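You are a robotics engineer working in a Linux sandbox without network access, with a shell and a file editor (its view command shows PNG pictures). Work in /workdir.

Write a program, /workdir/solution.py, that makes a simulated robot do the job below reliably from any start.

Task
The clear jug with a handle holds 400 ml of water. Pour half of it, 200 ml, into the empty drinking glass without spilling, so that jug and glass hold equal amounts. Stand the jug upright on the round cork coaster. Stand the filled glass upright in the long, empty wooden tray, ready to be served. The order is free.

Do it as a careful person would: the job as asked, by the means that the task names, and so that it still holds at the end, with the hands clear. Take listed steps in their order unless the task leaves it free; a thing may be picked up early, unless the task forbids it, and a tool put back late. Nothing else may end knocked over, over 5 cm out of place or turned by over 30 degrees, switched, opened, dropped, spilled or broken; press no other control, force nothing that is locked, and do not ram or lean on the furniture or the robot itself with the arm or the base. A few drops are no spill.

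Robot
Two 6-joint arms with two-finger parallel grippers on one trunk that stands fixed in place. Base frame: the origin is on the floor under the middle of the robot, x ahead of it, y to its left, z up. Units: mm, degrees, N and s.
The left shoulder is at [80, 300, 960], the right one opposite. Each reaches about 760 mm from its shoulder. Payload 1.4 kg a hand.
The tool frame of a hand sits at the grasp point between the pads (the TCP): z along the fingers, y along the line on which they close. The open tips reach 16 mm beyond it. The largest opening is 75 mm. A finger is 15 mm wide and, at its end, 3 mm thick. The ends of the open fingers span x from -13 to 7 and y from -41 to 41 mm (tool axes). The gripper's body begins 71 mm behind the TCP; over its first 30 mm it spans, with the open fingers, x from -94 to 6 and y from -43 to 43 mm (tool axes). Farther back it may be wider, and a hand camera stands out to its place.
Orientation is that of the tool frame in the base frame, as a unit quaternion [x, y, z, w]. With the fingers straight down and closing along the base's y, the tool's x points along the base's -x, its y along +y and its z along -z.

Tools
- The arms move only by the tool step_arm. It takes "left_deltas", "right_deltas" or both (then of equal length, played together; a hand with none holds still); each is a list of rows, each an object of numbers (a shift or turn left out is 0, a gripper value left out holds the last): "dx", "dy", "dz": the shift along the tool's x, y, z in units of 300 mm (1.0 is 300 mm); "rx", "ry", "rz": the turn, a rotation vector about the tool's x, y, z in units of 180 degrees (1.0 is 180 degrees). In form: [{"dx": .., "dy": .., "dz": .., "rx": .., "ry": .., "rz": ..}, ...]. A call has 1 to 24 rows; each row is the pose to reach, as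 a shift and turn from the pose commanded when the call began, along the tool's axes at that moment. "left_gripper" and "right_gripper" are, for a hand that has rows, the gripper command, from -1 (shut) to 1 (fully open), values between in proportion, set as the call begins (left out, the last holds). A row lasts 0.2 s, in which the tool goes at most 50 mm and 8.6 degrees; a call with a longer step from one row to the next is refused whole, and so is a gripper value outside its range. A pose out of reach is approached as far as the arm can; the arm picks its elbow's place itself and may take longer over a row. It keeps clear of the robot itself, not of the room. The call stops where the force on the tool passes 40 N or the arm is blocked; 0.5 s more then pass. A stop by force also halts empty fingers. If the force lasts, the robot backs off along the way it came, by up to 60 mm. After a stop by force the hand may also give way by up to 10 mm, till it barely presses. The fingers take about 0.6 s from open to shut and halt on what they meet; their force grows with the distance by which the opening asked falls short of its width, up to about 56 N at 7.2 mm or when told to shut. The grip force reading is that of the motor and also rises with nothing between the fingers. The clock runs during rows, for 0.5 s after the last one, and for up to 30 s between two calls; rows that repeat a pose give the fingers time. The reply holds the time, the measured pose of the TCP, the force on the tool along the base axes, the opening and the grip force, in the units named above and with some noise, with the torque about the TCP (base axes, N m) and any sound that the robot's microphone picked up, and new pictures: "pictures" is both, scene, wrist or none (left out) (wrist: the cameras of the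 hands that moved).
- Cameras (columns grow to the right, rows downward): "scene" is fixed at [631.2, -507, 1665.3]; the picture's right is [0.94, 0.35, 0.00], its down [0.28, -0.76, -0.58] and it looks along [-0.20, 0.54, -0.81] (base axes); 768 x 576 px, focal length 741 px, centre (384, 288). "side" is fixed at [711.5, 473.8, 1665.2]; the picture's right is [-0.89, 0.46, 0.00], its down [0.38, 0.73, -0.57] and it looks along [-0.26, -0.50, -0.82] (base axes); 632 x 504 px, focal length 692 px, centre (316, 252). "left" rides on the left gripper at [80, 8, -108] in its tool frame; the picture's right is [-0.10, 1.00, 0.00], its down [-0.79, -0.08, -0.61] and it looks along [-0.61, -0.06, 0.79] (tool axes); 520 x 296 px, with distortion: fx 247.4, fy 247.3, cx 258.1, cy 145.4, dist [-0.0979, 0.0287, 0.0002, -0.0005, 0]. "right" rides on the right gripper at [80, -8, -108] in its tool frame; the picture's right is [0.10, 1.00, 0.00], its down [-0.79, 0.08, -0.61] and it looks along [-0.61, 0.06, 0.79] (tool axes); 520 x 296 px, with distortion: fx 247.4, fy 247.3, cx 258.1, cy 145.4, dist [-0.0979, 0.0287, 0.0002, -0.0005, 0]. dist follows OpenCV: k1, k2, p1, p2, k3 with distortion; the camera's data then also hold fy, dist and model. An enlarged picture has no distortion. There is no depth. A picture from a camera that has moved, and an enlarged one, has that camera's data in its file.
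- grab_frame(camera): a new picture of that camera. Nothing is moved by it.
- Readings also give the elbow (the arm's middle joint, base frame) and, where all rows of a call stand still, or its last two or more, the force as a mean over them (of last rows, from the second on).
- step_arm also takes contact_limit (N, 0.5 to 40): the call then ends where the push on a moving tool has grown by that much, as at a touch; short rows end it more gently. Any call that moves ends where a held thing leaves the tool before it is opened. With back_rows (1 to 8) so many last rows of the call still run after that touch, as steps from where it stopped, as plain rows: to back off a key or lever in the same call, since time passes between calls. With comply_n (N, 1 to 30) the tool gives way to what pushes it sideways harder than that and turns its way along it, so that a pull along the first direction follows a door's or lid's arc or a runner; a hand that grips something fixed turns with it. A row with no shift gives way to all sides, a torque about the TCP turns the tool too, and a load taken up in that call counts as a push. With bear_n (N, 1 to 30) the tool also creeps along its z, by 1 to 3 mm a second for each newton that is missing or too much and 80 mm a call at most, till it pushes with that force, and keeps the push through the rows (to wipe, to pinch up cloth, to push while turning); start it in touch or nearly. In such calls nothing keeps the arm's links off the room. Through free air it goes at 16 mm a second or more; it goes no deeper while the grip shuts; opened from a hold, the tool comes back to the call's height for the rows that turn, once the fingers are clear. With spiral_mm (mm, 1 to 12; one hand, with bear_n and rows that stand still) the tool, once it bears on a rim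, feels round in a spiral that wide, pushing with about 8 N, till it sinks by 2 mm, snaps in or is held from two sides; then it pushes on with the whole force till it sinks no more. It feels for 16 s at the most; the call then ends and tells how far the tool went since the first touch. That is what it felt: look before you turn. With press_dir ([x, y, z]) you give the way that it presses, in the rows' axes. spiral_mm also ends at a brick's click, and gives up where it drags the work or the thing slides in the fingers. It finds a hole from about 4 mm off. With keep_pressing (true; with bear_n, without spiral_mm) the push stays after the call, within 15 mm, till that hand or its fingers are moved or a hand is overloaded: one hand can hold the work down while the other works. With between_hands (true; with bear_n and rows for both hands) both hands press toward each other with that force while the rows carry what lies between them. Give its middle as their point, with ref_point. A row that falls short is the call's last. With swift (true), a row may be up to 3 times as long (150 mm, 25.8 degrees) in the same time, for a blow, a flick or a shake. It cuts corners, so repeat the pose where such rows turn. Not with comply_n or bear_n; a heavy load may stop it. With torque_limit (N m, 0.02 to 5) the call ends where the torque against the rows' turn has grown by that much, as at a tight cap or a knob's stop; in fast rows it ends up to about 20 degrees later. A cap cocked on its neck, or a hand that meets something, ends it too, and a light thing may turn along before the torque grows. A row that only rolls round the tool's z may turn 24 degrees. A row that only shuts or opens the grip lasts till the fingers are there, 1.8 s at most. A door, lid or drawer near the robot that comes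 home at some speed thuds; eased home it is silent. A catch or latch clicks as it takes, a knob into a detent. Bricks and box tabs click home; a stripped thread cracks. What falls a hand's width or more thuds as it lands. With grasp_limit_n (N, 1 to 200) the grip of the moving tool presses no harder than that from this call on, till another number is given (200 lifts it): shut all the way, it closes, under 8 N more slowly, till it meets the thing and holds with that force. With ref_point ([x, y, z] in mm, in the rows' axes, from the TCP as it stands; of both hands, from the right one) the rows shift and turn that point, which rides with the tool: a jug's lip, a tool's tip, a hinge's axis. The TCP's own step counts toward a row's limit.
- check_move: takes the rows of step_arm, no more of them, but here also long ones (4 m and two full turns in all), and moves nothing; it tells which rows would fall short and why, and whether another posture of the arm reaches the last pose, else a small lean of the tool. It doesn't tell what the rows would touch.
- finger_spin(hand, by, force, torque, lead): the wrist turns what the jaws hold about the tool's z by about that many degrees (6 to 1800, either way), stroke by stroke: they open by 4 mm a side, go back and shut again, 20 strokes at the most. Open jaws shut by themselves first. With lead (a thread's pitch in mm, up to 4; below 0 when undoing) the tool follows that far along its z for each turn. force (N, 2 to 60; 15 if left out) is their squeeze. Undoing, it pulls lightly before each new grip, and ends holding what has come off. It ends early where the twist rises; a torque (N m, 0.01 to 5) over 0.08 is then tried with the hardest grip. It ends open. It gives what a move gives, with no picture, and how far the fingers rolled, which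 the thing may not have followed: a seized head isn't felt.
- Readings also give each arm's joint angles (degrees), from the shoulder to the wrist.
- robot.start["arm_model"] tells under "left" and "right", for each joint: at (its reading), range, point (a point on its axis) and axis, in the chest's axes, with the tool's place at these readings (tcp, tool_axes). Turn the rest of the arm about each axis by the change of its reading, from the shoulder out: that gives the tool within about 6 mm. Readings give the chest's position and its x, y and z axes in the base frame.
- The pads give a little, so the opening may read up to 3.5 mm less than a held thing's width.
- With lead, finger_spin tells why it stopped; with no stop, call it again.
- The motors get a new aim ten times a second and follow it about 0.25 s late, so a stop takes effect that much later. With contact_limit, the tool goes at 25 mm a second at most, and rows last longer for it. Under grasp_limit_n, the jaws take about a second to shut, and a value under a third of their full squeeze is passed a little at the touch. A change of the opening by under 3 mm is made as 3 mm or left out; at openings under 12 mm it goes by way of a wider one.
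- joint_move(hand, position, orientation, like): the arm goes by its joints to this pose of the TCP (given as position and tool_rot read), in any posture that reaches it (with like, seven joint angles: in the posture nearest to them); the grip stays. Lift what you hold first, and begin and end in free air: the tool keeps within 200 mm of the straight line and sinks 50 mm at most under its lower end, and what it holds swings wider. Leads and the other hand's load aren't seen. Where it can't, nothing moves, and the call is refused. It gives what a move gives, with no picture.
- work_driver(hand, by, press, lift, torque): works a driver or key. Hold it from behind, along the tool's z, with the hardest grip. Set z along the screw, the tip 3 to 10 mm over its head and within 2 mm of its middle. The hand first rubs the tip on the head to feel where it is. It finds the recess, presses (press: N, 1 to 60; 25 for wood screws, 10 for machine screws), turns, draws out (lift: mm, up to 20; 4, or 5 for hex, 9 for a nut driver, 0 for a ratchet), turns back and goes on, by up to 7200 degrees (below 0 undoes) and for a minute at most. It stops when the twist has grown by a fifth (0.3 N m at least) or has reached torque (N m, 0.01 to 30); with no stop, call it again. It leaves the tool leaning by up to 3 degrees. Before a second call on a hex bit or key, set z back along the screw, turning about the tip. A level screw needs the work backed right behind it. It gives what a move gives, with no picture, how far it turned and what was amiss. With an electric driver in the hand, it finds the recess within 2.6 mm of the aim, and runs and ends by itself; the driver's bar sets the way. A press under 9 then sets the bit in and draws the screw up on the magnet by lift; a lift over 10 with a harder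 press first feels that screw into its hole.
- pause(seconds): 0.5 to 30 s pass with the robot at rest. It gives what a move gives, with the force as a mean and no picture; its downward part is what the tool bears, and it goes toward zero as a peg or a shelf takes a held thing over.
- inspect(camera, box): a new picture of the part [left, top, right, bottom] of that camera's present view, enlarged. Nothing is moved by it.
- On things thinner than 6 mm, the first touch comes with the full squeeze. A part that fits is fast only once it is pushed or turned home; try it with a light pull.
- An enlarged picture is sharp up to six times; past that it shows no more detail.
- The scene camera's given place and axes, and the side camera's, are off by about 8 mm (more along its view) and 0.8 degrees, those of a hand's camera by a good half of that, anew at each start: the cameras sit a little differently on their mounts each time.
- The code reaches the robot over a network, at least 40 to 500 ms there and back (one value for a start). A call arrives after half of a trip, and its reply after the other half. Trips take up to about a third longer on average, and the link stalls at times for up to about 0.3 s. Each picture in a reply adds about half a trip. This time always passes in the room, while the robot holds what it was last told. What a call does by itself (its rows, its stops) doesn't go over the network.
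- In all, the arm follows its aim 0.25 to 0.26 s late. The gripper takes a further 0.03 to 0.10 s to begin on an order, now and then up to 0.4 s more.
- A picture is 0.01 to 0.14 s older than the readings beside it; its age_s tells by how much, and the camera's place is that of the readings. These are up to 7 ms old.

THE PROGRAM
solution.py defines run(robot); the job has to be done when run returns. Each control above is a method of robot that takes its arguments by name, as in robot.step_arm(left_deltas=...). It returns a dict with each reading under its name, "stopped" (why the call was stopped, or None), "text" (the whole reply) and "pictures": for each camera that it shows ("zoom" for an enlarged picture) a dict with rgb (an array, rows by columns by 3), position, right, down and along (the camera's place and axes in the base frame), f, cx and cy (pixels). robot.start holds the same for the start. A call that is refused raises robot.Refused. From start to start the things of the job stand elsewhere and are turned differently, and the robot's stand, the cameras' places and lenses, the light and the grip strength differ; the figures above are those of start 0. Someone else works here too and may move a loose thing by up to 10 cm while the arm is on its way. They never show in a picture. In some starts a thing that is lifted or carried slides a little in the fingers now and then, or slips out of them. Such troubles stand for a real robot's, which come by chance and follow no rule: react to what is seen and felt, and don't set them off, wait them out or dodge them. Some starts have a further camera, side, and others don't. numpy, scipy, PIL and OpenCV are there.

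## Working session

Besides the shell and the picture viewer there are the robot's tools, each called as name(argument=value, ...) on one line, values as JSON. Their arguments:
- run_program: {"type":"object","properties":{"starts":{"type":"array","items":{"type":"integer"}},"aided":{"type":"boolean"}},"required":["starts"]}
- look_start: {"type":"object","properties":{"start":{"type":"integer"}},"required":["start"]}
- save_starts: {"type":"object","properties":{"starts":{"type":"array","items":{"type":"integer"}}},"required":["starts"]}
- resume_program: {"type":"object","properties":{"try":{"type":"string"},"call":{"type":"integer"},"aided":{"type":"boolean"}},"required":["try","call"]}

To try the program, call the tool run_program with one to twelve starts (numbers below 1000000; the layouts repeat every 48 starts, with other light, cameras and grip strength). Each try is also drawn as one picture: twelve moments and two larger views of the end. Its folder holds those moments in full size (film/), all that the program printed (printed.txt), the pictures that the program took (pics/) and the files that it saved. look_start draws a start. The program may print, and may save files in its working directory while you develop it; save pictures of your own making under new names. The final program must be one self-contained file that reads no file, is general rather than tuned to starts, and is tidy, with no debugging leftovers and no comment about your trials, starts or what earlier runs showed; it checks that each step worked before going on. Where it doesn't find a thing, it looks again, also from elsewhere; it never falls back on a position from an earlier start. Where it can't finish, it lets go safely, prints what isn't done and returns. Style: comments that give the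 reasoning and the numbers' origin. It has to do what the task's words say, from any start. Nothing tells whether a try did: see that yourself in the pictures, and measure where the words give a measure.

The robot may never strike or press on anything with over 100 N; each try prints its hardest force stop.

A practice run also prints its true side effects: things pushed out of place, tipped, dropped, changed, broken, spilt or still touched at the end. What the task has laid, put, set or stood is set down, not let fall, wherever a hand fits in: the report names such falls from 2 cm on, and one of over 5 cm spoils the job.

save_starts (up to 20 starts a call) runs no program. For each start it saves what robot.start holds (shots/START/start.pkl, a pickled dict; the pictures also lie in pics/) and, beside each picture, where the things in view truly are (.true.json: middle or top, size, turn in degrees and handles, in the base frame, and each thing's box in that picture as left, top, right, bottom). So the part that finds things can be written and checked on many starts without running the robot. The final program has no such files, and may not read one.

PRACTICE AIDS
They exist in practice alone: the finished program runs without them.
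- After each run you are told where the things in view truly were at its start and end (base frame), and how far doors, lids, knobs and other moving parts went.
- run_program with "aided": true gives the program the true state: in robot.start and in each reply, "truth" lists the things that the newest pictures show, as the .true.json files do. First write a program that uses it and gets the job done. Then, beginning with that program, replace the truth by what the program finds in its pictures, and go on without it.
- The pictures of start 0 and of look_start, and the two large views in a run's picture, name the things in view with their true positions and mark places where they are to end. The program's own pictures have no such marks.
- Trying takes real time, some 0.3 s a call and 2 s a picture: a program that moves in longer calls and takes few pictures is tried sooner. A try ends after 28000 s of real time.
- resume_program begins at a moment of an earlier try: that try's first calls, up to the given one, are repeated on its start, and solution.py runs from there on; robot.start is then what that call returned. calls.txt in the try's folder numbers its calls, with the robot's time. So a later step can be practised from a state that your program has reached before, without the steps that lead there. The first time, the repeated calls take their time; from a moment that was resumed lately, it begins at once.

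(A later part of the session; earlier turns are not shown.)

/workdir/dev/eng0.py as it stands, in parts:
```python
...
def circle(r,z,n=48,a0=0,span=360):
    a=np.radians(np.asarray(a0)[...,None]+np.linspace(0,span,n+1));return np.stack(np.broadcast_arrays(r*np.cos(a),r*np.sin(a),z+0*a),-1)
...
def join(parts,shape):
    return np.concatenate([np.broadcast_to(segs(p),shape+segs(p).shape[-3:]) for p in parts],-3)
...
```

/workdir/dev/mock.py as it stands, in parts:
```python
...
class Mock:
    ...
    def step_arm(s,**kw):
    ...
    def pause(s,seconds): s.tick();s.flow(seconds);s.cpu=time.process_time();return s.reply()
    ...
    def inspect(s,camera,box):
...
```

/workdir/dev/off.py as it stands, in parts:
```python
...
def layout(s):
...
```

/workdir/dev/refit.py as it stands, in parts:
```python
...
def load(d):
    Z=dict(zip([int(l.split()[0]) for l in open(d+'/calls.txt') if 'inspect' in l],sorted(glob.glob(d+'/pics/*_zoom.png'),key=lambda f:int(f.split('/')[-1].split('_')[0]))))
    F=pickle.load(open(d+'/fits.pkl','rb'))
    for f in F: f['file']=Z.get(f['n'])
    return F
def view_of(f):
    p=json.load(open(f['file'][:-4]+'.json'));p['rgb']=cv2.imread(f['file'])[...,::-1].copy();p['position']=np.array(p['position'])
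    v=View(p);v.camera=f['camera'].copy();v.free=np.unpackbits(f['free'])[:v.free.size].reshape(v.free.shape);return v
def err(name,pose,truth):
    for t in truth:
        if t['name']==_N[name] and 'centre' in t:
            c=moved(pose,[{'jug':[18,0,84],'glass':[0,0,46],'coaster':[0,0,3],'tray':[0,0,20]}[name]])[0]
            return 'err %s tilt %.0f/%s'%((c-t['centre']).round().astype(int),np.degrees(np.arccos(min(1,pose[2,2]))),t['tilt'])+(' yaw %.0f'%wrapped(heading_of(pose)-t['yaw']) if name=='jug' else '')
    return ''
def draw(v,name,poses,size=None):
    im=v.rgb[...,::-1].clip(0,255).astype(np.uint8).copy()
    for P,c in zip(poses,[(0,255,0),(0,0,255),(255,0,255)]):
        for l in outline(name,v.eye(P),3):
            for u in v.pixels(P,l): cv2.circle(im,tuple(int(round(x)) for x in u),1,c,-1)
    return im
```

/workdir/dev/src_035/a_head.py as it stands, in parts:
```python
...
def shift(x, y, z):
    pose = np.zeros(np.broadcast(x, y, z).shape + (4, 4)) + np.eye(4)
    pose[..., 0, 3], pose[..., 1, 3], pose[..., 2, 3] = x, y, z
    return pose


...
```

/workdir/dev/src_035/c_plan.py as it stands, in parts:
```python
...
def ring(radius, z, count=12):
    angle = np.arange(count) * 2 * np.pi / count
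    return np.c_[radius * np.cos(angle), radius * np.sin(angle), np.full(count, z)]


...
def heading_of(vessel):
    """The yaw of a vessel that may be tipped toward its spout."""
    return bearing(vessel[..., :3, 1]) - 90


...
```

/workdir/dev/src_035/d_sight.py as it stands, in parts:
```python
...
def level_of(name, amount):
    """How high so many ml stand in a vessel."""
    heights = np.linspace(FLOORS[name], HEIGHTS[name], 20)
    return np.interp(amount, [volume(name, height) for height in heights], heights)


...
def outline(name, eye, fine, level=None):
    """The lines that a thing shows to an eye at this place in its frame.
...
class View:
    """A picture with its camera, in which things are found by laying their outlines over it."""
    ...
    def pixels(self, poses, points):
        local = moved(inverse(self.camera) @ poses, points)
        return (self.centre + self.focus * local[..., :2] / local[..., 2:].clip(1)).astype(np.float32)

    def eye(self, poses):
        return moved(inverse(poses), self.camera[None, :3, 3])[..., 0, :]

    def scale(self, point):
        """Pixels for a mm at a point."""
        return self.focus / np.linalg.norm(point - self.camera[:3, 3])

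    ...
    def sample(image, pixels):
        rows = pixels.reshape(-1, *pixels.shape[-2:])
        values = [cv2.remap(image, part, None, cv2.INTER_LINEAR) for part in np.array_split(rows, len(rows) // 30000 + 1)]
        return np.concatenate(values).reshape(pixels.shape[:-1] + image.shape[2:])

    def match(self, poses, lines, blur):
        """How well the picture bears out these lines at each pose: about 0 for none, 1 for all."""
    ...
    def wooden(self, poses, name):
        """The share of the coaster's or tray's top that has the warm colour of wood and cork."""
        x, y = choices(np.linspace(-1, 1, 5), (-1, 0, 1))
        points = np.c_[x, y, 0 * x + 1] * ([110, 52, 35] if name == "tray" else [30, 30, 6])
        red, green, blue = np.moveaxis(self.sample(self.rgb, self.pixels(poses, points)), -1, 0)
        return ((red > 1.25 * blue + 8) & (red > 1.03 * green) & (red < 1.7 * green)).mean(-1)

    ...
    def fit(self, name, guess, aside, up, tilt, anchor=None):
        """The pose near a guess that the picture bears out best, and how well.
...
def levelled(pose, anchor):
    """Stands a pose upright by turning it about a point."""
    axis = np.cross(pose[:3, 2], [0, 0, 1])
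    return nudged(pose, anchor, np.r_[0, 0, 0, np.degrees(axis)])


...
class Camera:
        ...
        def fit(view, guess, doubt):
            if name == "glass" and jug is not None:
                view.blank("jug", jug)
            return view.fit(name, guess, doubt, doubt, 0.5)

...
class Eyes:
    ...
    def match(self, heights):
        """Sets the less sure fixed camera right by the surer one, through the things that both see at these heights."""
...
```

View /workdir/view/p.png

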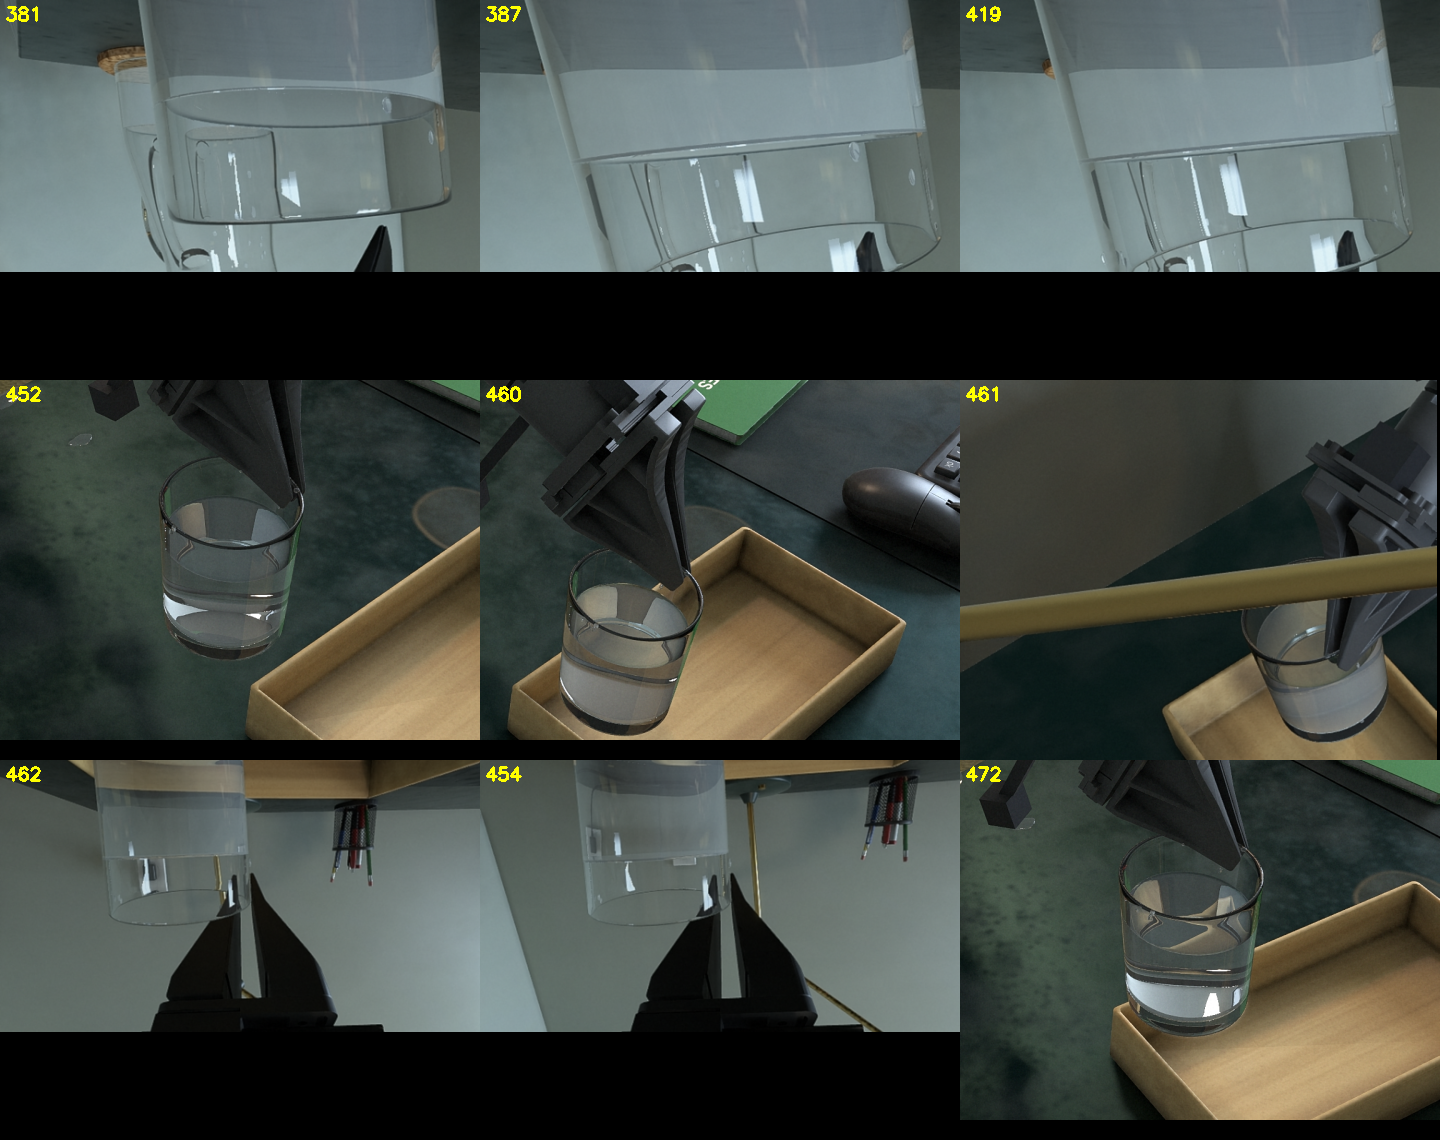

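```bash
cd /workdir; ls runs/036_start10 runs/036_start10/film; python - <<'EOF'
exec(open('dev/refit.py').read())
F=load('runs/036_start10')
seen=set()
for f in F:
    if f['n'] in(429,437,444,452,454,460,461,462,472,483) and f['n'] not in seen:
        seen.add(f['n']);print(f['n'],f['cam'],'guess',f['guess'][:3,3],'cam',f['camera'][:3,3],f['camera'][:3,2].round(2),[(t['name'][:4],t['centre'],t.get('tilt'),t.get('yaw')) for t in f['truth'] if 'centre' in t and t['name'] in('tumbler','string tray')])
EOF
```

```text
runs/036_start10:
calls.txt
film
film.png
fits.pkl
log.txt
pics
printed.txt
solution.py

runs/036_start10/film:
00_0s.png
01_22s.png
02_61s.png
03_84s.png
04_109s.png
05_157s.png
06_200s.png
07_280s.png
08_350s.png
09_436s.png
10_611s.png
11_670s.png
429 scene guess [381.4 123.3 780.6] cam [1042.4 -505.5 1408.7] [-0.6  0.6 -0.6] [('tumb', [393.0, 133.0, 799.0], 5, -111.0), ('stri', [771.0, 129.0, 770.0], 0, -92.0)]
437 scene guess [483.1  39.5 806.2] cam [1042.4 -505.5 1408.7] [-0.6  0.6 -0.6] [('tumb', [476.0, 63.0, 837.0], 6, -100.0), ('stri', [771.0, 129.0, 770.0], 0, -92.0)]
444 scene guess [572.2  -2.3 811.9] cam [1042.4 -505.5 1408.7] [-0.6  0.6 -0.6] [('tumb', [569.0, 18.0, 851.0], 4, -87.0), ('stri', [771.0, 129.0, 770.0], 0, -92.0)]
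452 scene guess [666.9   1.6 811.3] cam [1042.4 -505.5 1408.7] [-0.6  0.6 -0.6] [('tumb', [665.0, 22.0, 853.0], 2, -73.0), ('stri', [771.0, 129.0, 770.0], 0, -92.0)]
454 left guess [694.2  -5.8 850.1] cam [545.4  54.4 883.6] [ 0.9 -0.1  0.3] [('tumb', [665.0, 22.0, 853.0], 2, -73.0), ('stri', [771.0, 129.0, 770.0], 0, -92.0)]
460 scene guess [797.5  20.9 892.7] cam [1042.4 -505.5 1408.7] [-0.6  0.6 -0.6] [('tumb', [743.0, 61.0, 823.0], 1, -60.0), ('stri', [771.0, 129.0, 770.0], 0, -93.0)]
461 side guess [797.5  20.9 892.7] cam [ 939.4  491.4 1470.2] [-0.5 -0.5 -0.7] [('tumb', [743.0, 61.0, 823.0], 1, -60.0), ('stri', [771.0, 129.0, 770.0], 0, -93.0)]
462 left guess [811.9  51.1 937.1] cam [633.3  64.3 863.8] [0.9 0.1 0.3] [('tumb', [743.0, 61.0, 823.0], 1, -60.0), ('stri', [771.0, 129.0, 770.0], 0, -93.0)]
472 scene guess [677.9   2.4 819.6] cam [1042.4 -505.5 1408.7] [-0.6  0.6 -0.6] [('tumb', [672.0, 29.0, 860.0], 4, -53.0), ('stri', [727.0, 116.0, 770.0], 0, -102.0)]
483 scene guess [710.5  23.1 813.3] cam [1042.4 -505.5 1408.7] [-0.6  0.6 -0.6] [('tumb', [707.0, 44.0, 862.0], 2, -42.0), ('stri', [727.0, 116.0, 770.0], 0, -102.0)]
```

```bash
cd /workdir; cat > solution.py <<'EOF'
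def run(robot):
    def show(r):
        print(r['clock'],r['stopped'],r['left_position'],r['left_joint angles'],r['left_wrist_force'],r['left_opening'])
    print(robot.start['text'][:900])
    show(robot.start)
    for _ in range(5): show(robot.pause(seconds=0.5))
EOF
```

```text
(no output)
```

resume_program(try="036_start10", call=459)

```text
start 10: the program ran to its end; ended at 619 s after 5 calls; force stops 1, the hardest at 40 N; side effects: tumbler is still touched; picture: runs/037_start10/film.png
truly, at the start (base frame, mm): water jug middle [560.0, -16.0, 834.0], turned 78.0 degrees; tumbler middle [399.0, 128.0, 796.0], turned -131.0 degrees; coaster top [434.0, -113.0, 756.0], turned -1.0 degrees; string tray top [771.0, 129.0, 754.0], turned -92.0 degrees; coaster middle [434.0, -113.0, 753.0], turned -1.0 degrees; practice notebook middle [520.0, 450.0, 758.0], turned -84.0 degrees; pencil middle [490.0, 565.0, 756.0], turned 7.0 degrees; computer mouse middle [780.0, 395.0, 771.0], turned -80.0 degrees; string tray middle [771.0, 129.0, 770.0], turned -92.0 degrees
truly, at the end (base frame, mm): water jug middle [430.0, -122.0, 840.0], turned -108.0 degrees; tumbler middle [743.0, 61.0, 823.0], turned -60.0 degrees; coaster top [435.0, -112.0, 756.0], turned -1.0 degrees; string tray top [771.0, 129.0, 754.0], turned -93.0 degrees; string tray middle [771.0, 129.0, 770.0], turned -93.0 degrees; desk lamp button middle [960.0, 110.0, 773.0], slid to -0.0 (shut 0.0, open 3.0); desk lamp middle [1010.0, 90.0, 940.0], turned -90.0 degrees; computer mouse middle [780.0, 395.0, 771.0], turned -80.0 degrees; desk lamp cord middle [1066.0, -79.0, 768.0]; coaster middle [435.0, -112.0, 753.0], turned -1.0 degrees; practice notebook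 middle [520.0, 450.0, 758.0], turned -84.0 degrees
truly, parts that move: desk lamp arm turns from -25 (shut) to 30 (open) degrees: 0.1 at the start, 0.1 to 0.1 on the way, 0.1 at the end; desk lamp button slides from 0 (shut) to 3 (open) mm: -0 at the start, -0 to -0 on the way, -0 at the end
clock: 612.1
left_position: [762.6, 79.4, 1000.1]
left_tool_rot: [-0.133, 0.754, -0.04, 0.642]
left_wrist_force: [-9.1, 4.6, 2.4]
left_ft_torque: [-0.01, 0.3, -0.12]
left_opening: 7.5
left_gripper_force: 58.2
left_joint angles: [22.6, 71.4, 0.0, 22.9, 7.1, 118.5, 19.1]
left_elbow: [309.0, 196.1, 1043.9]
right_position: [248.9, -526.9, 1018.1]
right_tool_rot: [0.406, 0.865, -0.127, 0.266]
right_wrist_force: [-0.4, 0.4, -0.2]
right_ft_torque: [-0.02, -0.01, 0.01]
right_opening: 75.0
right_gripper_force: 0.0
right_joint angles: [-50.0, -16.4, 0.0, 113.8, 48.3, 90.4, 0.2]
right_elbow: [25.0, -258.1, 1213.0]
left joints allow a turn about the tool's z of: [0.0, -90.0]
chest position: [-0.2, 0.1, 960.3]
chest axes: [[1.0, 0.0, 0.0001], [0.0, 1.0, 0.0], [-0.0001, 0.0, 1.0]]
612.1 None [762.6, 79.4, 1000.1] [22.6, 71.4, 0.0, 22.9, 7.1, 118.5, 19.1] [-9.1, 4.6, 2.4] 7.5
613.5 stopped (left hand): the force on the tool passed its limit at 40 N (the readings are from after the stop); the commanded pose is now the measured one [754.3, 81.8, 934.4] [22.7, 73.0, 0.0, 28.1, 8.4, 118.4, 19.0] [4.5, -1.9, -2.2] 7.5
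614.8 None [748.0, 84.6, 899.6] [22.7, 75.1, 0.0, 28.1, 10.8, 118.4, 19.0] [13.7, -5.7, -6.0] 7.5
616.1 None [748.0, 84.6, 899.6] [22.7, 75.1, 0.0, 28.1, 10.8, 118.4, 19.0] [12.7, -5.6, -5.5] 7.5
617.3 None [747.9, 84.6, 899.6] [22.7, 75.1, 0.0, 28.2, 10.8, 118.4, 18.9] [13.1, -5.0, -5.9] 7.5
618.6 None [747.9, 84.6, 899.7] [22.7, 75.1, 0.0, 28.2, 10.8, 118.4, 18.9] [13.0, -5.6, -6.0] 7.5
```

```bash
cd /workdir; cat > solution.py <<'EOF'
def run(robot):
    def show(r):
        print(r['clock'],r['stopped'],r['left_position'],r['left_joint angles'],r['left_wrist_force'],r['left_ft_torque'])
    show(robot.start)
    for _ in range(4): show(robot.pause(seconds=0.5))
    for d in(0,2,-2,5):
        print(d);show(robot.step_arm(left_deltas=[dict(dx=d/300)]))
        show(robot.pause(seconds=0.5))
EOF
```

```text
(no output)
```

resume_program(try="036_start10", call=458)

```text
start 10: the program ran to its end; ended at 626 s after 12 calls; force stops 0; side effects: tumbler is still touched; tumbler does not stay where it was left; picture: runs/038_start10/film.png
truly, at the start (base frame, mm): water jug middle [560.0, -16.0, 834.0], turned 78.0 degrees; tumbler middle [399.0, 128.0, 796.0], turned -131.0 degrees; coaster top [434.0, -113.0, 756.0], turned -1.0 degrees; string tray top [771.0, 129.0, 754.0], turned -92.0 degrees; coaster middle [434.0, -113.0, 753.0], turned -1.0 degrees; practice notebook middle [520.0, 450.0, 758.0], turned -84.0 degrees; pencil middle [490.0, 565.0, 756.0], turned 7.0 degrees; computer mouse middle [780.0, 395.0, 771.0], turned -80.0 degrees; string tray middle [771.0, 129.0, 770.0], turned -92.0 degrees
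truly, at the end (base frame, mm): water jug middle [430.0, -122.0, 840.0], turned -108.0 degrees; tumbler middle [741.0, 62.0, 822.0], turned -61.0 degrees; coaster top [435.0, -112.0, 756.0], turned -1.0 degrees; string tray top [769.0, 129.0, 754.0], turned -93.0 degrees; string tray middle [769.0, 129.0, 770.0], turned -93.0 degrees; desk lamp button middle [960.0, 110.0, 773.0], slid to -0.0 (shut 0.0, open 3.0); desk lamp middle [1010.0, 90.0, 940.0], turned -90.0 degrees; computer mouse middle [780.0, 395.0, 771.0], turned -80.0 degrees; desk lamp cord middle [1066.0, -79.0, 768.0]; coaster middle [435.0, -112.0, 753.0], turned -1.0 degrees; practice notebook middle [520.0, 450.0, 758.0], turned -84.0 degrees
truly, parts that move: desk lamp arm turns from -25 (shut) to 30 (open) degrees: 0.1 at the start, 0.1 to 0.1 on the way, 0.1 at the end; desk lamp button slides from 0 (shut) to 3 (open) mm: -0 at the start, -0 to -0 on the way, -0 at the end
610.7 None [753.9, 81.4, 941.3] [22.7, 72.7, 0.0, 27.1, 9.5, 118.1, 18.4] [-15.3, 7.2, -3.3] [0.02, -0.05, -0.1]
612.0 None [760.6, 79.4, 993.2] [22.7, 70.3, 0.0, 25.8, 6.2, 118.3, 18.6] [-14.1, 5.9, -0.1] [0.09, 0.22, -0.12]
613.2 None [753.2, 82.9, 936.9] [22.7, 72.3, 0.0, 28.6, 8.8, 118.3, 18.7] [-25.3, 10.8, -6.0] [0.01, -0.18, -0.06]
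615.0 None [744.3, 85.2, 896.1] [22.7, 74.3, 0.0, 29.5, 11.5, 118.2, 18.8] [3.2, -2.6, -0.8] [0.01, 0.29, 0.02]
616.3 None [744.0, 85.0, 895.8] [22.7, 74.3, 0.0, 29.7, 11.5, 118.2, 18.8] [7.2, -2.8, -2.3] [0.03, 0.13, 0.06]
0
617.3 None [744.0, 85.0, 895.8] [22.7, 74.2, 0.0, 29.7, 11.5, 118.2, 18.8] [7.9, -4.1, -2.0] [0.04, 0.11, 0.05]
618.6 None [744.0, 85.0, 895.8] [22.7, 74.2, 0.0, 29.7, 11.5, 118.2, 18.8] [7.3, -3.0, -1.9] [0.02, 0.11, 0.04]
2
619.5 None [743.2, 85.0, 895.5] [22.8, 74.0, 0.0, 30.1, 11.3, 118.2, 18.8] [11.4, -3.8, -0.3] [0.01, 0.41, -0.06]
620.8 None [743.2, 85.0, 895.5] [22.8, 74.0, 0.0, 30.2, 11.3, 118.2, 18.8] [10.4, -4.8, -1.1] [0.05, 0.24, 0.01]
-2
622.0 None [742.8, 85.6, 896.6] [22.7, 73.5, 0.0, 31.1, 10.9, 118.2, 18.7] [-11.1, 5.0, -2.7] [0.03, -0.12, 0.1]
623.4 None [742.1, 85.9, 895.1] [22.7, 73.3, 0.0, 31.4, 10.9, 118.2, 18.7] [-8.1, 3.4, -2.8] [0.0, -0.15, 0.07]
5
624.4 None [739.4, 86.6, 888.5] [22.8, 73.2, 0.0, 32.6, 11.0, 118.2, 18.7] [14.0, -7.5, -1.0] [-0.01, 0.36, 0.03]
625.7 None [741.2, 84.9, 894.9] [22.8, 73.0, 0.0, 32.1, 10.7, 118.2, 18.6] [13.4, -5.2, 0.4] [-0.01, 0.51, -0.06]
```

```bash
cd /workdir; cat > solution.py <<'EOF'
def run(robot):
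    def show(r):
        print(r.get('clock'),r['stopped'],r.get('left_position'),r.get('left_joint angles'),r.get('left_wrist_force'),r.get('left_ft_torque'))
    show(robot.start)
    r=robot.check_move(left_deltas=[dict(dx=0.0)]);print(r['text'][:300])
    for _ in range(12): show(robot.inspect(camera='left',box=[0,0,100,60]))
EOF
```

```text
(no output)
```

resume_program(try="036_start10", call=458)

```text
start 10: the program ran to its end; ended at 617 s after 13 calls; force stops 0; side effects: tumbler is still touched; picture: runs/039_start10/film.png
truly, at the start (base frame, mm): water jug middle [560.0, -16.0, 834.0], turned 78.0 degrees; tumbler middle [399.0, 128.0, 796.0], turned -131.0 degrees; coaster top [434.0, -113.0, 756.0], turned -1.0 degrees; string tray top [771.0, 129.0, 754.0], turned -92.0 degrees; coaster middle [434.0, -113.0, 753.0], turned -1.0 degrees; practice notebook middle [520.0, 450.0, 758.0], turned -84.0 degrees; pencil middle [490.0, 565.0, 756.0], turned 7.0 degrees; computer mouse middle [780.0, 395.0, 771.0], turned -80.0 degrees; string tray middle [771.0, 129.0, 770.0], turned -92.0 degrees
truly, at the end (base frame, mm): water jug middle [430.0, -122.0, 840.0], turned -108.0 degrees; tumbler middle [741.0, 62.0, 822.0], turned -61.0 degrees; string tray top [769.0, 129.0, 754.0], turned -93.0 degrees; string tray middle [769.0, 129.0, 770.0], turned -93.0 degrees; desk lamp button middle [960.0, 110.0, 773.0], slid to -0.0 (shut 0.0, open 3.0); desk lamp middle [1010.0, 90.0, 940.0], turned -90.0 degrees; computer mouse middle [780.0, 395.0, 771.0], turned -80.0 degrees; coaster middle [435.0, -112.0, 753.0], turned -1.0 degrees; desk lamp cord middle [1066.0, -79.0, 768.0]; pen middle [1036.0, 375.0,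 825.0], turned 29.0 degrees; pen middle [1059.0, 362.0, 825.0], turned 91.0 degrees; pencil middle [1033.0, 406.0, 839.0], turned -29.0 degrees; practice notebook middle [520.0, 450.0, 758.0], turned -84.0 degrees; pen pot middle [1061.0, 390.0, 799.0], turned -90.0 degrees; pencil middle [1088.0, 375.0, 839.0], turned 150.0 degrees
truly, parts that move: desk lamp button slides from 0 (shut) to 3 (open) mm: -0 at the start, -0 to -0 on the way, -0 at the end
610.7 None [753.9, 81.4, 941.3] [22.7, 72.7, 0.0, 27.1, 9.5, 118.1, 18.4] [-15.3, 7.2, -3.3] [0.02, -0.05, -0.1]
every row is in reach
None None None None None None
None None None None None None
None None None None None None
None None None None None None
None None None None None None
None None None None None None
None None None None None None
None None None None None None
None None None None None None
None None None None None None
None None None None None None
None None None None None None
```

```bash
cd /workdir; python - <<'EOF'
import glob,json
for f in sorted(glob.glob('runs/039_start10/pics/*_zoom.json'))[-12:]:
    d=json.load(open(f));print(d['position'],d['along'])
EOF
tail -14 runs/039_start10/calls.txt | tr '\n' ';'; grep -h "off aim" runs/03[136]_*/log.txt | awk '{print}' | grep -E "aim \[ *-?[0-9]+\. +-?[0-9]+\. +([0-9]|[12][0-9])\. " | cut -c1-140 | head -30
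```

```text
[634.3, 58.5, 916.0] [0.9035, 0.1557, 0.3993]
[638.5, 58.1, 931.3] [0.8859, 0.1648, 0.4335]
[640.3, 57.2, 931.7] [0.8822, 0.1684, 0.4398]
[636.9, 58.4, 918.1] [0.8963, 0.1637, 0.4122]
[632.7, 60.1, 905.2] [0.9105, 0.1584, 0.3819]
[627.2, 62.5, 892.1] [0.9255, 0.1522, 0.3469]
[615.2, 66.2, 859.3] [0.9537, 0.1372, 0.2676]
[612.0, 67.4, 854.9] [0.9588, 0.1351, 0.2499]
[614.8, 66.5, 862.5] [0.9536, 0.1374, 0.2679]
[614.7, 66.3, 862.7] [0.9536, 0.1372, 0.2684]
[614.7, 66.3, 862.8] [0.9535, 0.1372, 0.2684]
[614.7, 66.3, 862.8] [0.9536, 0.1372, 0.2684]
458 610.7 s step_arm;459 611.0 s check_move;460 611.2 s inspect;461 611.7 s inspect;462 612.1 s inspect;463 612.5 s inspect;464 612.9 s inspect;465 613.3 s inspect;466 614.2 s inspect;467 614.7 s inspect;468 615.1 s inspect;469 615.5 s inspect;470 615.9 s inspect;471 616.3 s inspect;252 341.6     off aim right [ -1.  -2. -18.] aim [ 13.  22.  23.  30.  23. -16.] order [ 13.  24.  21.  25.  23. -17.]
258 354.4     off aim right [ 1. -1. 14.] aim [ 13.  22.  18.  34.  22. -16.] order [ 13.  22.  16.  36.  22. -16.]
245 261.3     off aim right [ -1.  -2. -17.] aim [ 26.  27.  27.  33.  23. -26.] order [ 26.  29.  26.  28.  24. -27.]
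338 399.7     off aim right [-4.  2. -3.] aim [32. 46. 28. 99. -4. 22.] order [ 33.  45.  27. 100.  -4.  22.]
442 490.3     off aim right [-3.  1. -3.] aim [32. 46. 28. 99. -4. 22.] order [ 32.  45.  27. 100.  -4.  22.]
858 845.5     off aim right [-2.  1. -4.] aim [32. 46. 28. 99. -4. 22.] order [ 33.  45.  27. 100.  -4.  22.]
1066 1028.6     off aim right [-1.  0. -3.] aim [32. 46. 28. 99. -4. 22.] order [ 32.  45.  27. 100.  -4.  22.]
458 610.7     off aim left [ 3. -3. 14.] aim [-23.  16.  13.  25.  29. -18.] order [-23.  18.  11.  21.  29. -20.]
459 612.1     off aim left [11. -5. 72.] aim [-23.  16.  13.  25.  29. -18.] order [-23.  17.  11.  22.  30. -20.]
```

```bash
cd /workdir/dev; python - <<'EOF'
import json,glob,numpy as np
from off import layout
rows=[]
for s in range(36):
    T={}
    for f in glob.glob(f'/workdir/shots/{s}/pics/000_*.true.json'):
        for t in json.load(open(f))['things']:
            if 'centre' in t: T[t['name']]=t
    nb=T.get('practice notebook',{}).get('centre')
    if s==2: print({k:(v['centre'],v.get('size'),v.get('yaw')) for k,v in T.items() if 'lamp' in k or 'mouse' in k or 'notebook' in k or 'keyb' in k})
    if nb: 
        tr=T['string tray'];rows.append((s,int(nb[0]),int(nb[1]),int(tr['centre'][0]),int(tr['centre'][1]),int(tr['yaw']),int(tr['centre'][0]-nb[0]),int(tr['centre'][1]-nb[1])))
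for r in sorted(rows,key=lambda r:(r[2],r[1])): print(r,end=' ')
EOF
```

```text
{'practice notebook': ([470.0, 300.0, 758.0], [155.0, 210.0, 13.0], -84.0), 'computer mouse': ([730.0, 245.0, 771.0], [63.0, 112.0, 38.0], -80.0), 'desk lamp arm': ([677.0, 305.0, 1181.0], None, None), 'keyboard': ([755.0, 515.0, 765.0], [440.0, 135.0, 26.0], -86.0)}Traceback (most recent call last):
  File "<stdin>", line 12, in <module>
KeyError: 'string tray'
```

View /workdir/shots/10/pics/000_side.png

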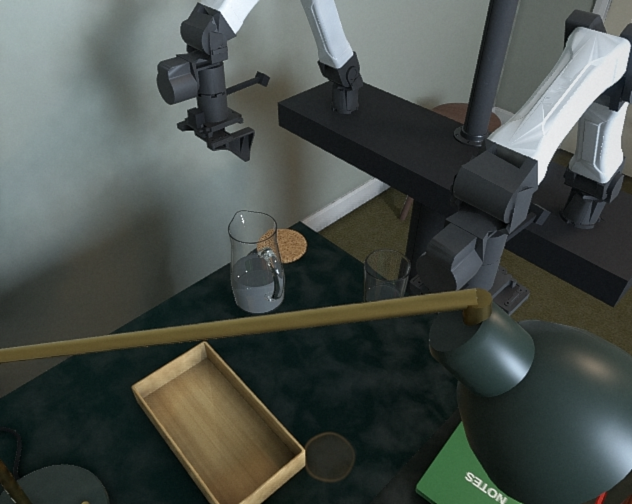

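```bash
cd /workdir/dev; python - <<'EOF'
import json,glob,numpy as np
from off import *
rows=[];LA=[]
for s in range(36):
    T={}
    for f in glob.glob(f'/workdir/shots/{s}/pics/000_*.true.json'):
        for t in json.load(open(f))['things']:
            if 'centre' in t: T[t['name']]=t
    nb=T.get('practice notebook',{}).get('centre');P=layout(s)[1]
    if nb: 
        tr=P['tray'];rows.append((s,int(nb[0]),int(nb[1]),int(tr[0,3]),int(tr[1,3]),int(heading_of(tr)%180)))
for r in sorted(rows,key=lambda r:(r[2],r[1])): print(r,end=' ')
# draw a candidate shade sphere and rod in several side/scene views
ims=[]
for s in (10,2,12,5,7,20):
    d,P=layout(s);nb=[r for r in rows if r[0]==s][0][1:3]
    for c in('side',):
        v=View(d['pictures'][c]);im=d['pictures'][c]['rgb'][...,::-1].copy();C=np.array([nb[0]+207,nb[1]+5,1181.])
        u=v.pixels(np.eye(4),[C])[0];cv2.circle(im,tuple(u.astype(int)),int(90*v.scale(C)),(0,255,255),1);cv2.circle(im,tuple(u.astype(int)),3,(0,255,255),-1)
        ims.append(cv2.resize(im,(420,335)))
cv2.imwrite('/workdir/view/p.png',np.vstack([np.hstack(ims[:3]),np.hstack(ims[3:])]))
EOF
```

```text
(30, 757, 163, 638, -102, 167) (12, 420, 250, 691, 0, 179) (24, 420, 250, 652, 7, 161) (27, 420, 250, 632, 15, 92) (3, 470, 250, 756, -71, 88) (26, 470, 250, 738, -111, 108) (28, 470, 250, 757, -27, 113) (31, 470, 250, 714, -139, 80) (20, 420, 300, 628, 36, 155) (23, 420, 300, 655, 40, 152) (33, 420, 300, 686, 40, 64) (2, 470, 300, 700, 49, 109) (6, 470, 300, 699, -85, 85) (8, 470, 300, 650, 7, 178) (11, 470, 300, 752, 29, 61) (17, 470, 300, 691, 91, 1) (19, 470, 300, 719, 33, 177) (21, 470, 300, 685, 33, 56) (22, 470, 300, 716, 63, 178) (34, 470, 300, 675, 38, 149) (4, 520, 300, 734, 18, 10) (25, 520, 300, 756, -88, 104) (1, 420, 350, 614, 83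, 4) (5, 420, 350, 678, 58, 175) (9, 420, 350, 672, -34, 105) (16, 420, 350, 696, 103, 93) (18, 420, 350, 671, -60, 112) (32, 420, 350, 640, 102, 17) (35, 420, 350, 631, 14, 167) (0, 470, 350, 710, 123, 170) (7, 470, 350, 667, 41, 178) (14, 470, 350, 700, -17, 92) (13, 520, 350, 742, 140, 14) (15, 470, 400, 672, 70, 177) (29, 420, 450, 687, 135, 49) (10, 520, 450, 771, 129, 88) 
```

View /workdir/view/p.png

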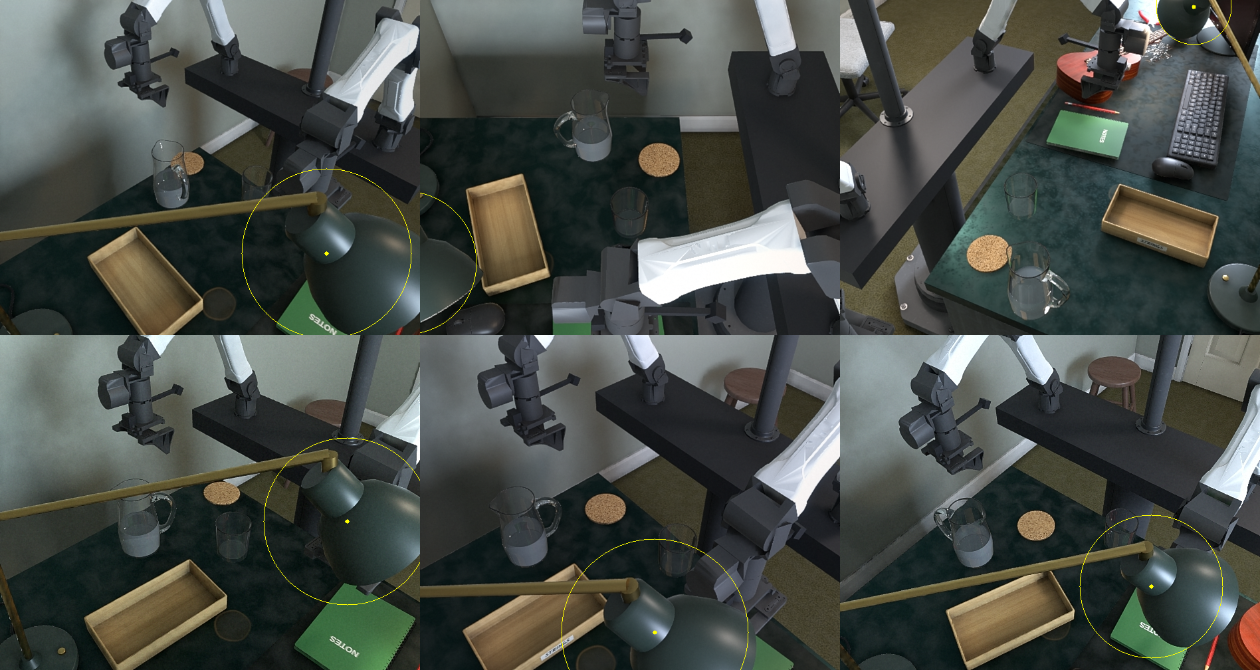

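```bash
cd /workdir; cat > solution.py <<'EOF'
def run(robot):
    def show(r):
        print(r.get('clock'),r['stopped'],r.get('left_position'),r.get('left_joint angles'),r.get('left_wrist_force'),r.get('left_ft_torque'))
    show(robot.start)
    def go(d,n=4): # tool axes: back toward the shoulder, level
        show(robot.step_arm(left_deltas=[dict(dz=-0.85*d/300*k/n,dx=0.2*d/300*k/n,dy=0.48*d/300*k/n) for k in range(1,n+1)]))
        for _ in range(4): show(robot.pause(seconds=0.5))
    go(20);go(-6);go(-6);go(-4);go(-4)
EOF
```

```text
(no output)
```

resume_program(try="036_start10", call=458)

```text
start 10: the program ran to its end; ended at 645 s after 25 calls; force stops 1, the hardest at 40 N; side effects: tumbler is still touched; picture: runs/040_start10/film.png
truly, at the start (base frame, mm): water jug middle [560.0, -16.0, 834.0], turned 78.0 degrees; tumbler middle [399.0, 128.0, 796.0], turned -131.0 degrees; coaster top [434.0, -113.0, 756.0], turned -1.0 degrees; string tray top [771.0, 129.0, 754.0], turned -92.0 degrees; coaster middle [434.0, -113.0, 753.0], turned -1.0 degrees; practice notebook middle [520.0, 450.0, 758.0], turned -84.0 degrees; pencil middle [490.0, 565.0, 756.0], turned 7.0 degrees; computer mouse middle [780.0, 395.0, 771.0], turned -80.0 degrees; string tray middle [771.0, 129.0, 770.0], turned -92.0 degrees
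truly, at the end (base frame, mm): water jug middle [430.0, -122.0, 840.0], turned -108.0 degrees; tumbler middle [736.0, 67.0, 802.0], turned -58.0 degrees; string tray top [764.0, 129.0, 754.0], turned -95.0 degrees; string tray middle [764.0, 129.0, 770.0], turned -95.0 degrees; desk lamp button middle [960.0, 110.0, 773.0], slid to -0.0 (shut 0.0, open 3.0); desk lamp middle [1010.0, 90.0, 940.0], turned -90.0 degrees; computer mouse middle [780.0, 395.0, 771.0], turned -80.0 degrees; coaster middle [435.0, -112.0, 753.0], turned -1.0 degrees; desk lamp cord middle [1066.0, -79.0, 768.0]; pen middle [1036.0, 375.0, 825.0], turned 29.0 degrees; practice notebook middle [520.0, 450.0, 758.0], turned -84.0 degrees; pen middle [1059.0, 362.0, 825.0], turned 91.0 degrees; pencil middle [1033.0, 406.0, 839.0], turned -29.0 degrees; pen pot middle [1061.0, 390.0, 799.0], turned -90.0 degrees; pencil middle [1088.0, 375.0, 839.0], turned 150.0 degrees
truly, parts that move: desk lamp button slides from 0 (shut) to 3 (open) mm: -0 at the start, -0 to -0 on the way, -0 at the end
903.8] [22.7, 64.7, 0.0, 48.1, 0.9, 118.7, 18.8] [10.6, -4.4, -5.5] [0.16, 0.08, -0.05]
618.9 None [737.3, 89.9, 932.0] [22.7, 64.3, 0.0, 44.8, 1.9, 118.7, 18.8] [-10.2, 4.4, -5.3] [0.05, -0.11, 0.01]
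620.2 None [737.3, 90.0, 932.0] [22.7, 64.3, 0.0, 44.7, 1.9, 118.7, 18.8] [-9.9, 4.4, -3.9] [0.06, -0.1, 0.0]
621.4 None [737.3, 90.0, 932.0] [22.7, 64.3, 0.0, 44.7, 1.9, 118.7, 18.8] [-9.8, 4.0, -3.3] [0.03, -0.13, -0.05]
622.8 None [737.4, 90.0, 932.0] [22.7, 64.3, 0.0, 44.7, 1.9, 118.7, 18.8] [-8.8, 3.3, -4.4] [0.07, -0.1, -0.02]
624.0 None [737.4, 90.0, 932.0] [22.7, 64.3, 0.0, 44.7, 1.9, 118.7, 18.8] [-9.4, 3.5, -4.5] [0.06, -0.11, 0.01]
625.6 None [742.8, 87.9, 930.8] [22.6, 67.3, 0.0, 39.0, 4.8, 118.7, 18.8] [-14.9, 6.2, -5.0] [0.08, -0.07, -0.01]
626.9 None [742.8, 87.9, 931.1] [22.7, 67.2, 0.0, 39.0, 4.8, 118.7, 18.8] [-12.0, 5.3, -5.4] [0.07, -0.09, 0.02]
628.1 None [742.9, 87.9, 931.1] [22.6, 67.3, 0.0, 39.0, 4.8, 118.7, 18.8] [-11.6, 4.9, -5.2] [0.06, -0.07, 0.04]
629.4 None [742.9, 87.9, 931.1] [22.6, 67.3, 0.0, 39.0, 4.8, 118.7, 18.8] [-11.3, 5.2, -5.6] [0.05, -0.06, -0.02]
630.7 None [742.9, 88.0, 931.1] [22.6, 67.3, 0.0, 38.9, 4.9, 118.7, 18.8] [-11.7, 3.7, -4.9] [0.04, -0.07, -0.03]
632.3 None [746.5, 87.1, 926.3] [22.6, 70.0, 0.0, 34.3, 7.4, 118.7, 18.8] [-16.9, 7.8, -4.9] [0.04, -0.11, 0.0]
633.6 None [746.8, 87.0, 927.0] [22.6, 69.9, 0.0, 34.2, 7.4, 118.7, 18.8] [-15.5, 6.5, -6.2] [0.1, -0.11, -0.01]
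634.9 None [746.9, 87.1, 927.1] [22.6, 70.0, 0.0, 34.2, 7.4, 118.7, 18.8] [-14.7, 7.3, -6.1] [0.08, -0.13, -0.01]
636.1 None [746.9, 87.1, 927.2] [22.6, 70.0, 0.0, 34.1, 7.4, 118.7, 18.8] [-14.4, 6.4, -5.7] [0.06, -0.09, 0.02]
637.4 None [747.0, 87.1, 927.4] [22.6, 70.0, 0.0, 34.1, 7.4, 118.7, 18.8] [-14.2, 5.8, -5.4] [0.09, -0.09, 0.04]
639.5 stopped in row 4 (left hand): the force on the tool passed its limit at 40 N (the readings are from after the stop); the commanded pose is now the measured one [743.3, 87.6, 886.6] [22.7, 75.3, 0.0, 29.1, 11.9, 118.7, 18.9] [4.5, -3.0, -3.1] [0.0, 0.15, -0.06]
640.9 None [740.8, 88.5, 876.9] [22.7, 76.2, 0.0, 28.4, 13.2, 118.7, 19.0] [15.4, -6.0, -4.0] [0.03, 0.12, 0.03]
642.1 None [740.7, 88.5, 876.9] [22.7, 76.1, 0.0, 28.5, 13.2, 118.7, 18.9] [15.2, -7.2, -4.1] [0.05, 0.08, 0.05]
643.5 None [740.7, 88.5, 876.9] [22.7, 76.1, 0.0, 28.5, 13.2, 118.7, 18.9] [14.9, -6.4, -4.2] [0.04, 0.05, 0.08]
644.8 None [740.7, 88.5, 877.0] [22.7, 76.1, 0.0, 28.6, 13.2, 118.7, 18.9] [14.3, -6.7, -3.5] [0.05, 0.02, 0.08]
```

```bash
cd /workdir; python - <<'EOF'
exec(open('dev/refit.py').read())
F=load('runs/036_start10');ims=[]
for f in F:
    if f['n'] in(267,286,363,381,416,384) and f['cam']=='left':
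        v=view_of(f);v.level=level_of('glass',195);a=f['args'];out=[];P=[f['pose']]
        for dz,up in((0,7),(8,7),(0,12),(8,12),(18,7)):
            p,r=v.fit('glass',shift(0,0,dz)@f['guess'],a[0],up,a[2],a[3]);out.append('%.2f %s'%(r,err('glass',levelled(p,a[3]),f['truth'])[4:-9]))
        print(f['n'],' | '.join(out));ims.append(draw(v,'glass',[p,f['pose']]))
cv2.imwrite('view/p.png',np.vstack([np.hstack(ims[:3]),np.hstack(ims[3:])]))
EOF
```

```text
267 0.16 [  5 -16  -2] | 0.23 [ 0 -8 20] | 0.25 [ 0 -8 20] | 0.24 [ 0 -8 20] | 0.25 [ 0 -8 20]
286 0.16 [ 0  7 -2] | 0.23 [ -9 -15  23] | 0.23 [ -9 -15  23] | 0.24 [ -9 -15  23] | 0.25 [ -9 -15  23]
363 0.16 [  6 -18  -1] | 0.23 [ 0 -8 20] | 0.25 [ 1 -8 20] | 0.24 [ 0 -8 20] | 0.24 [ 0 -8 20]
381 0.21 [  3 -13  -8] | 0.26 [ 1 -8 20] | 0.26 [ 1 -9 20] | 0.27 [ 1 -8 20] | 0.25 [ 1 -9 20]
384 0.27 [ 12 -27  -6] | 0.27 [ 12 -27  -6] | 0.27 [ 12 -27  -6] | 0.30 [ -3 -10  22] | 0.30 [ -3 -10  22]
416 0.21 [  2 -14  -8] | 0.23 [-1 -9 20] | 0.22 [-3 -5 23] | 0.23 [-1 -9 20] | 0.24 [-1 -9 20]
```

View /workdir/view/p.png

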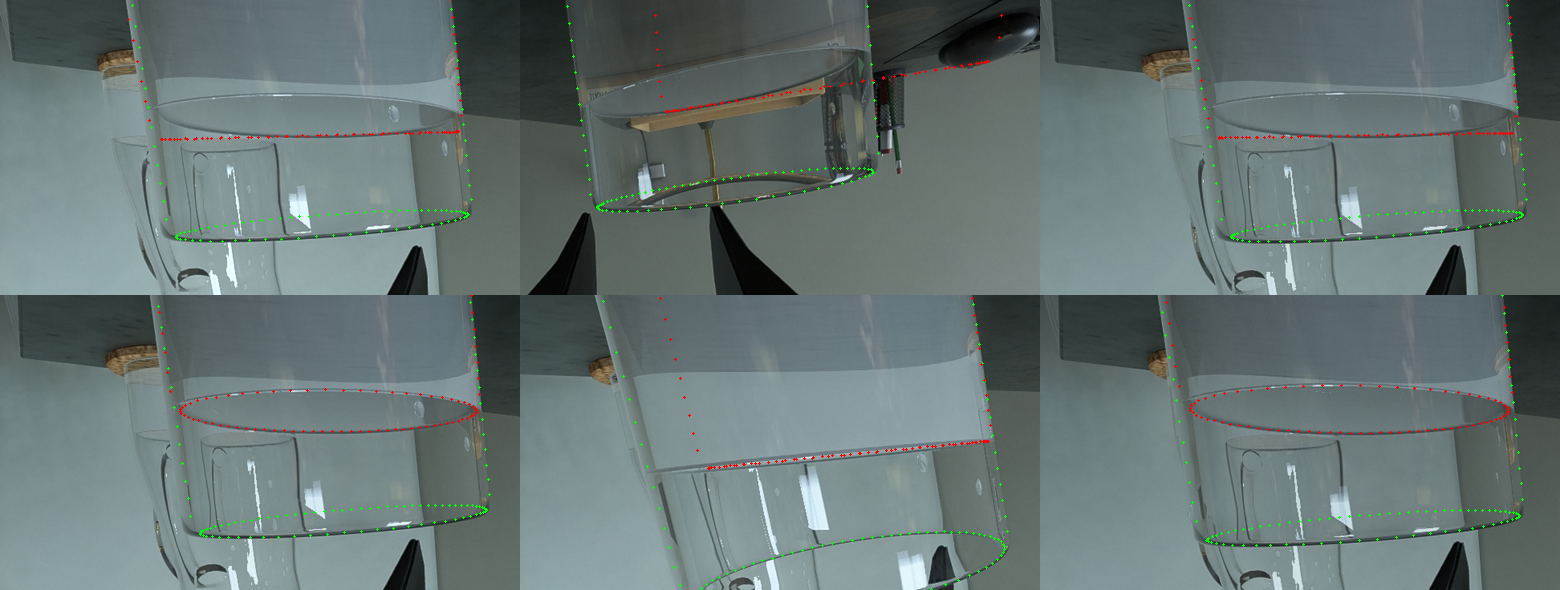

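```bash
cd /workdir; python - <<'EOF'
exec(open('dev/refit.py').read())
ims=[]
for run in('036_start10','036_start9','036_start12','036_start2','033_start0','033_start4','033_start7','033_start8'):
  F=load('runs/'+run);k=0
  for f in F:
    if f['name']=='coaster' and f['n']<16 and f['file']:
        v=view_of(f);P=f['pose'];s=v.scale(P[:3,3])
        if s<1.5: continue
        m=v.match(P,outline('coaster',v.eye(P),2),0.7*s);w=v.wooden(P,'coaster');rgb=v.rgb
        v.rgb=cv2.blur(rgb,(9,9));w2=v.wooden(P,'coaster');c=v.sample(v.rgb,v.pixels(P,ring(25,6))).mean(0);v.rgb=rgb
        print(run,f['n'],f['cam'],'s%.1f match %.2f wooden %.2f blurred %.2f'%(s,m,w,w2),c.round())
        if run[-2:]=='10': ims.append(cv2.resize(draw(v,'coaster',[P]),(600,450)))
cv2.imwrite('view/p.png',np.hstack(ims))
EOF
```

```text
036_start10 8 scene s4.5 match 0.50 wooden 1.00 blurred 1.00 [168. 135.  95.]
036_start10 10 side s4.1 match 0.23 wooden 0.87 blurred 0.87 [124. 103.  76.]
036_start9 8 scene s4.0 match 0.53 wooden 1.00 blurred 1.00 [167. 130.  90.]
036_start9 10 side s4.2 match 0.42 wooden 1.00 blurred 1.00 [172. 128.  87.]
036_start12 8 scene s4.2 match 0.50 wooden 1.00 blurred 1.00 [165. 132.  92.]
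036_start12 10 side s3.4 match 0.52 wooden 1.00 blurred 1.00 [198. 157. 111.]
036_start2 8 scene s3.8 match 0.55 wooden 1.00 blurred 1.00 [163. 130.  92.]
036_start2 10 side s3.6 match 0.54 wooden 1.00 blurred 1.00 [173. 137.  95.]
```

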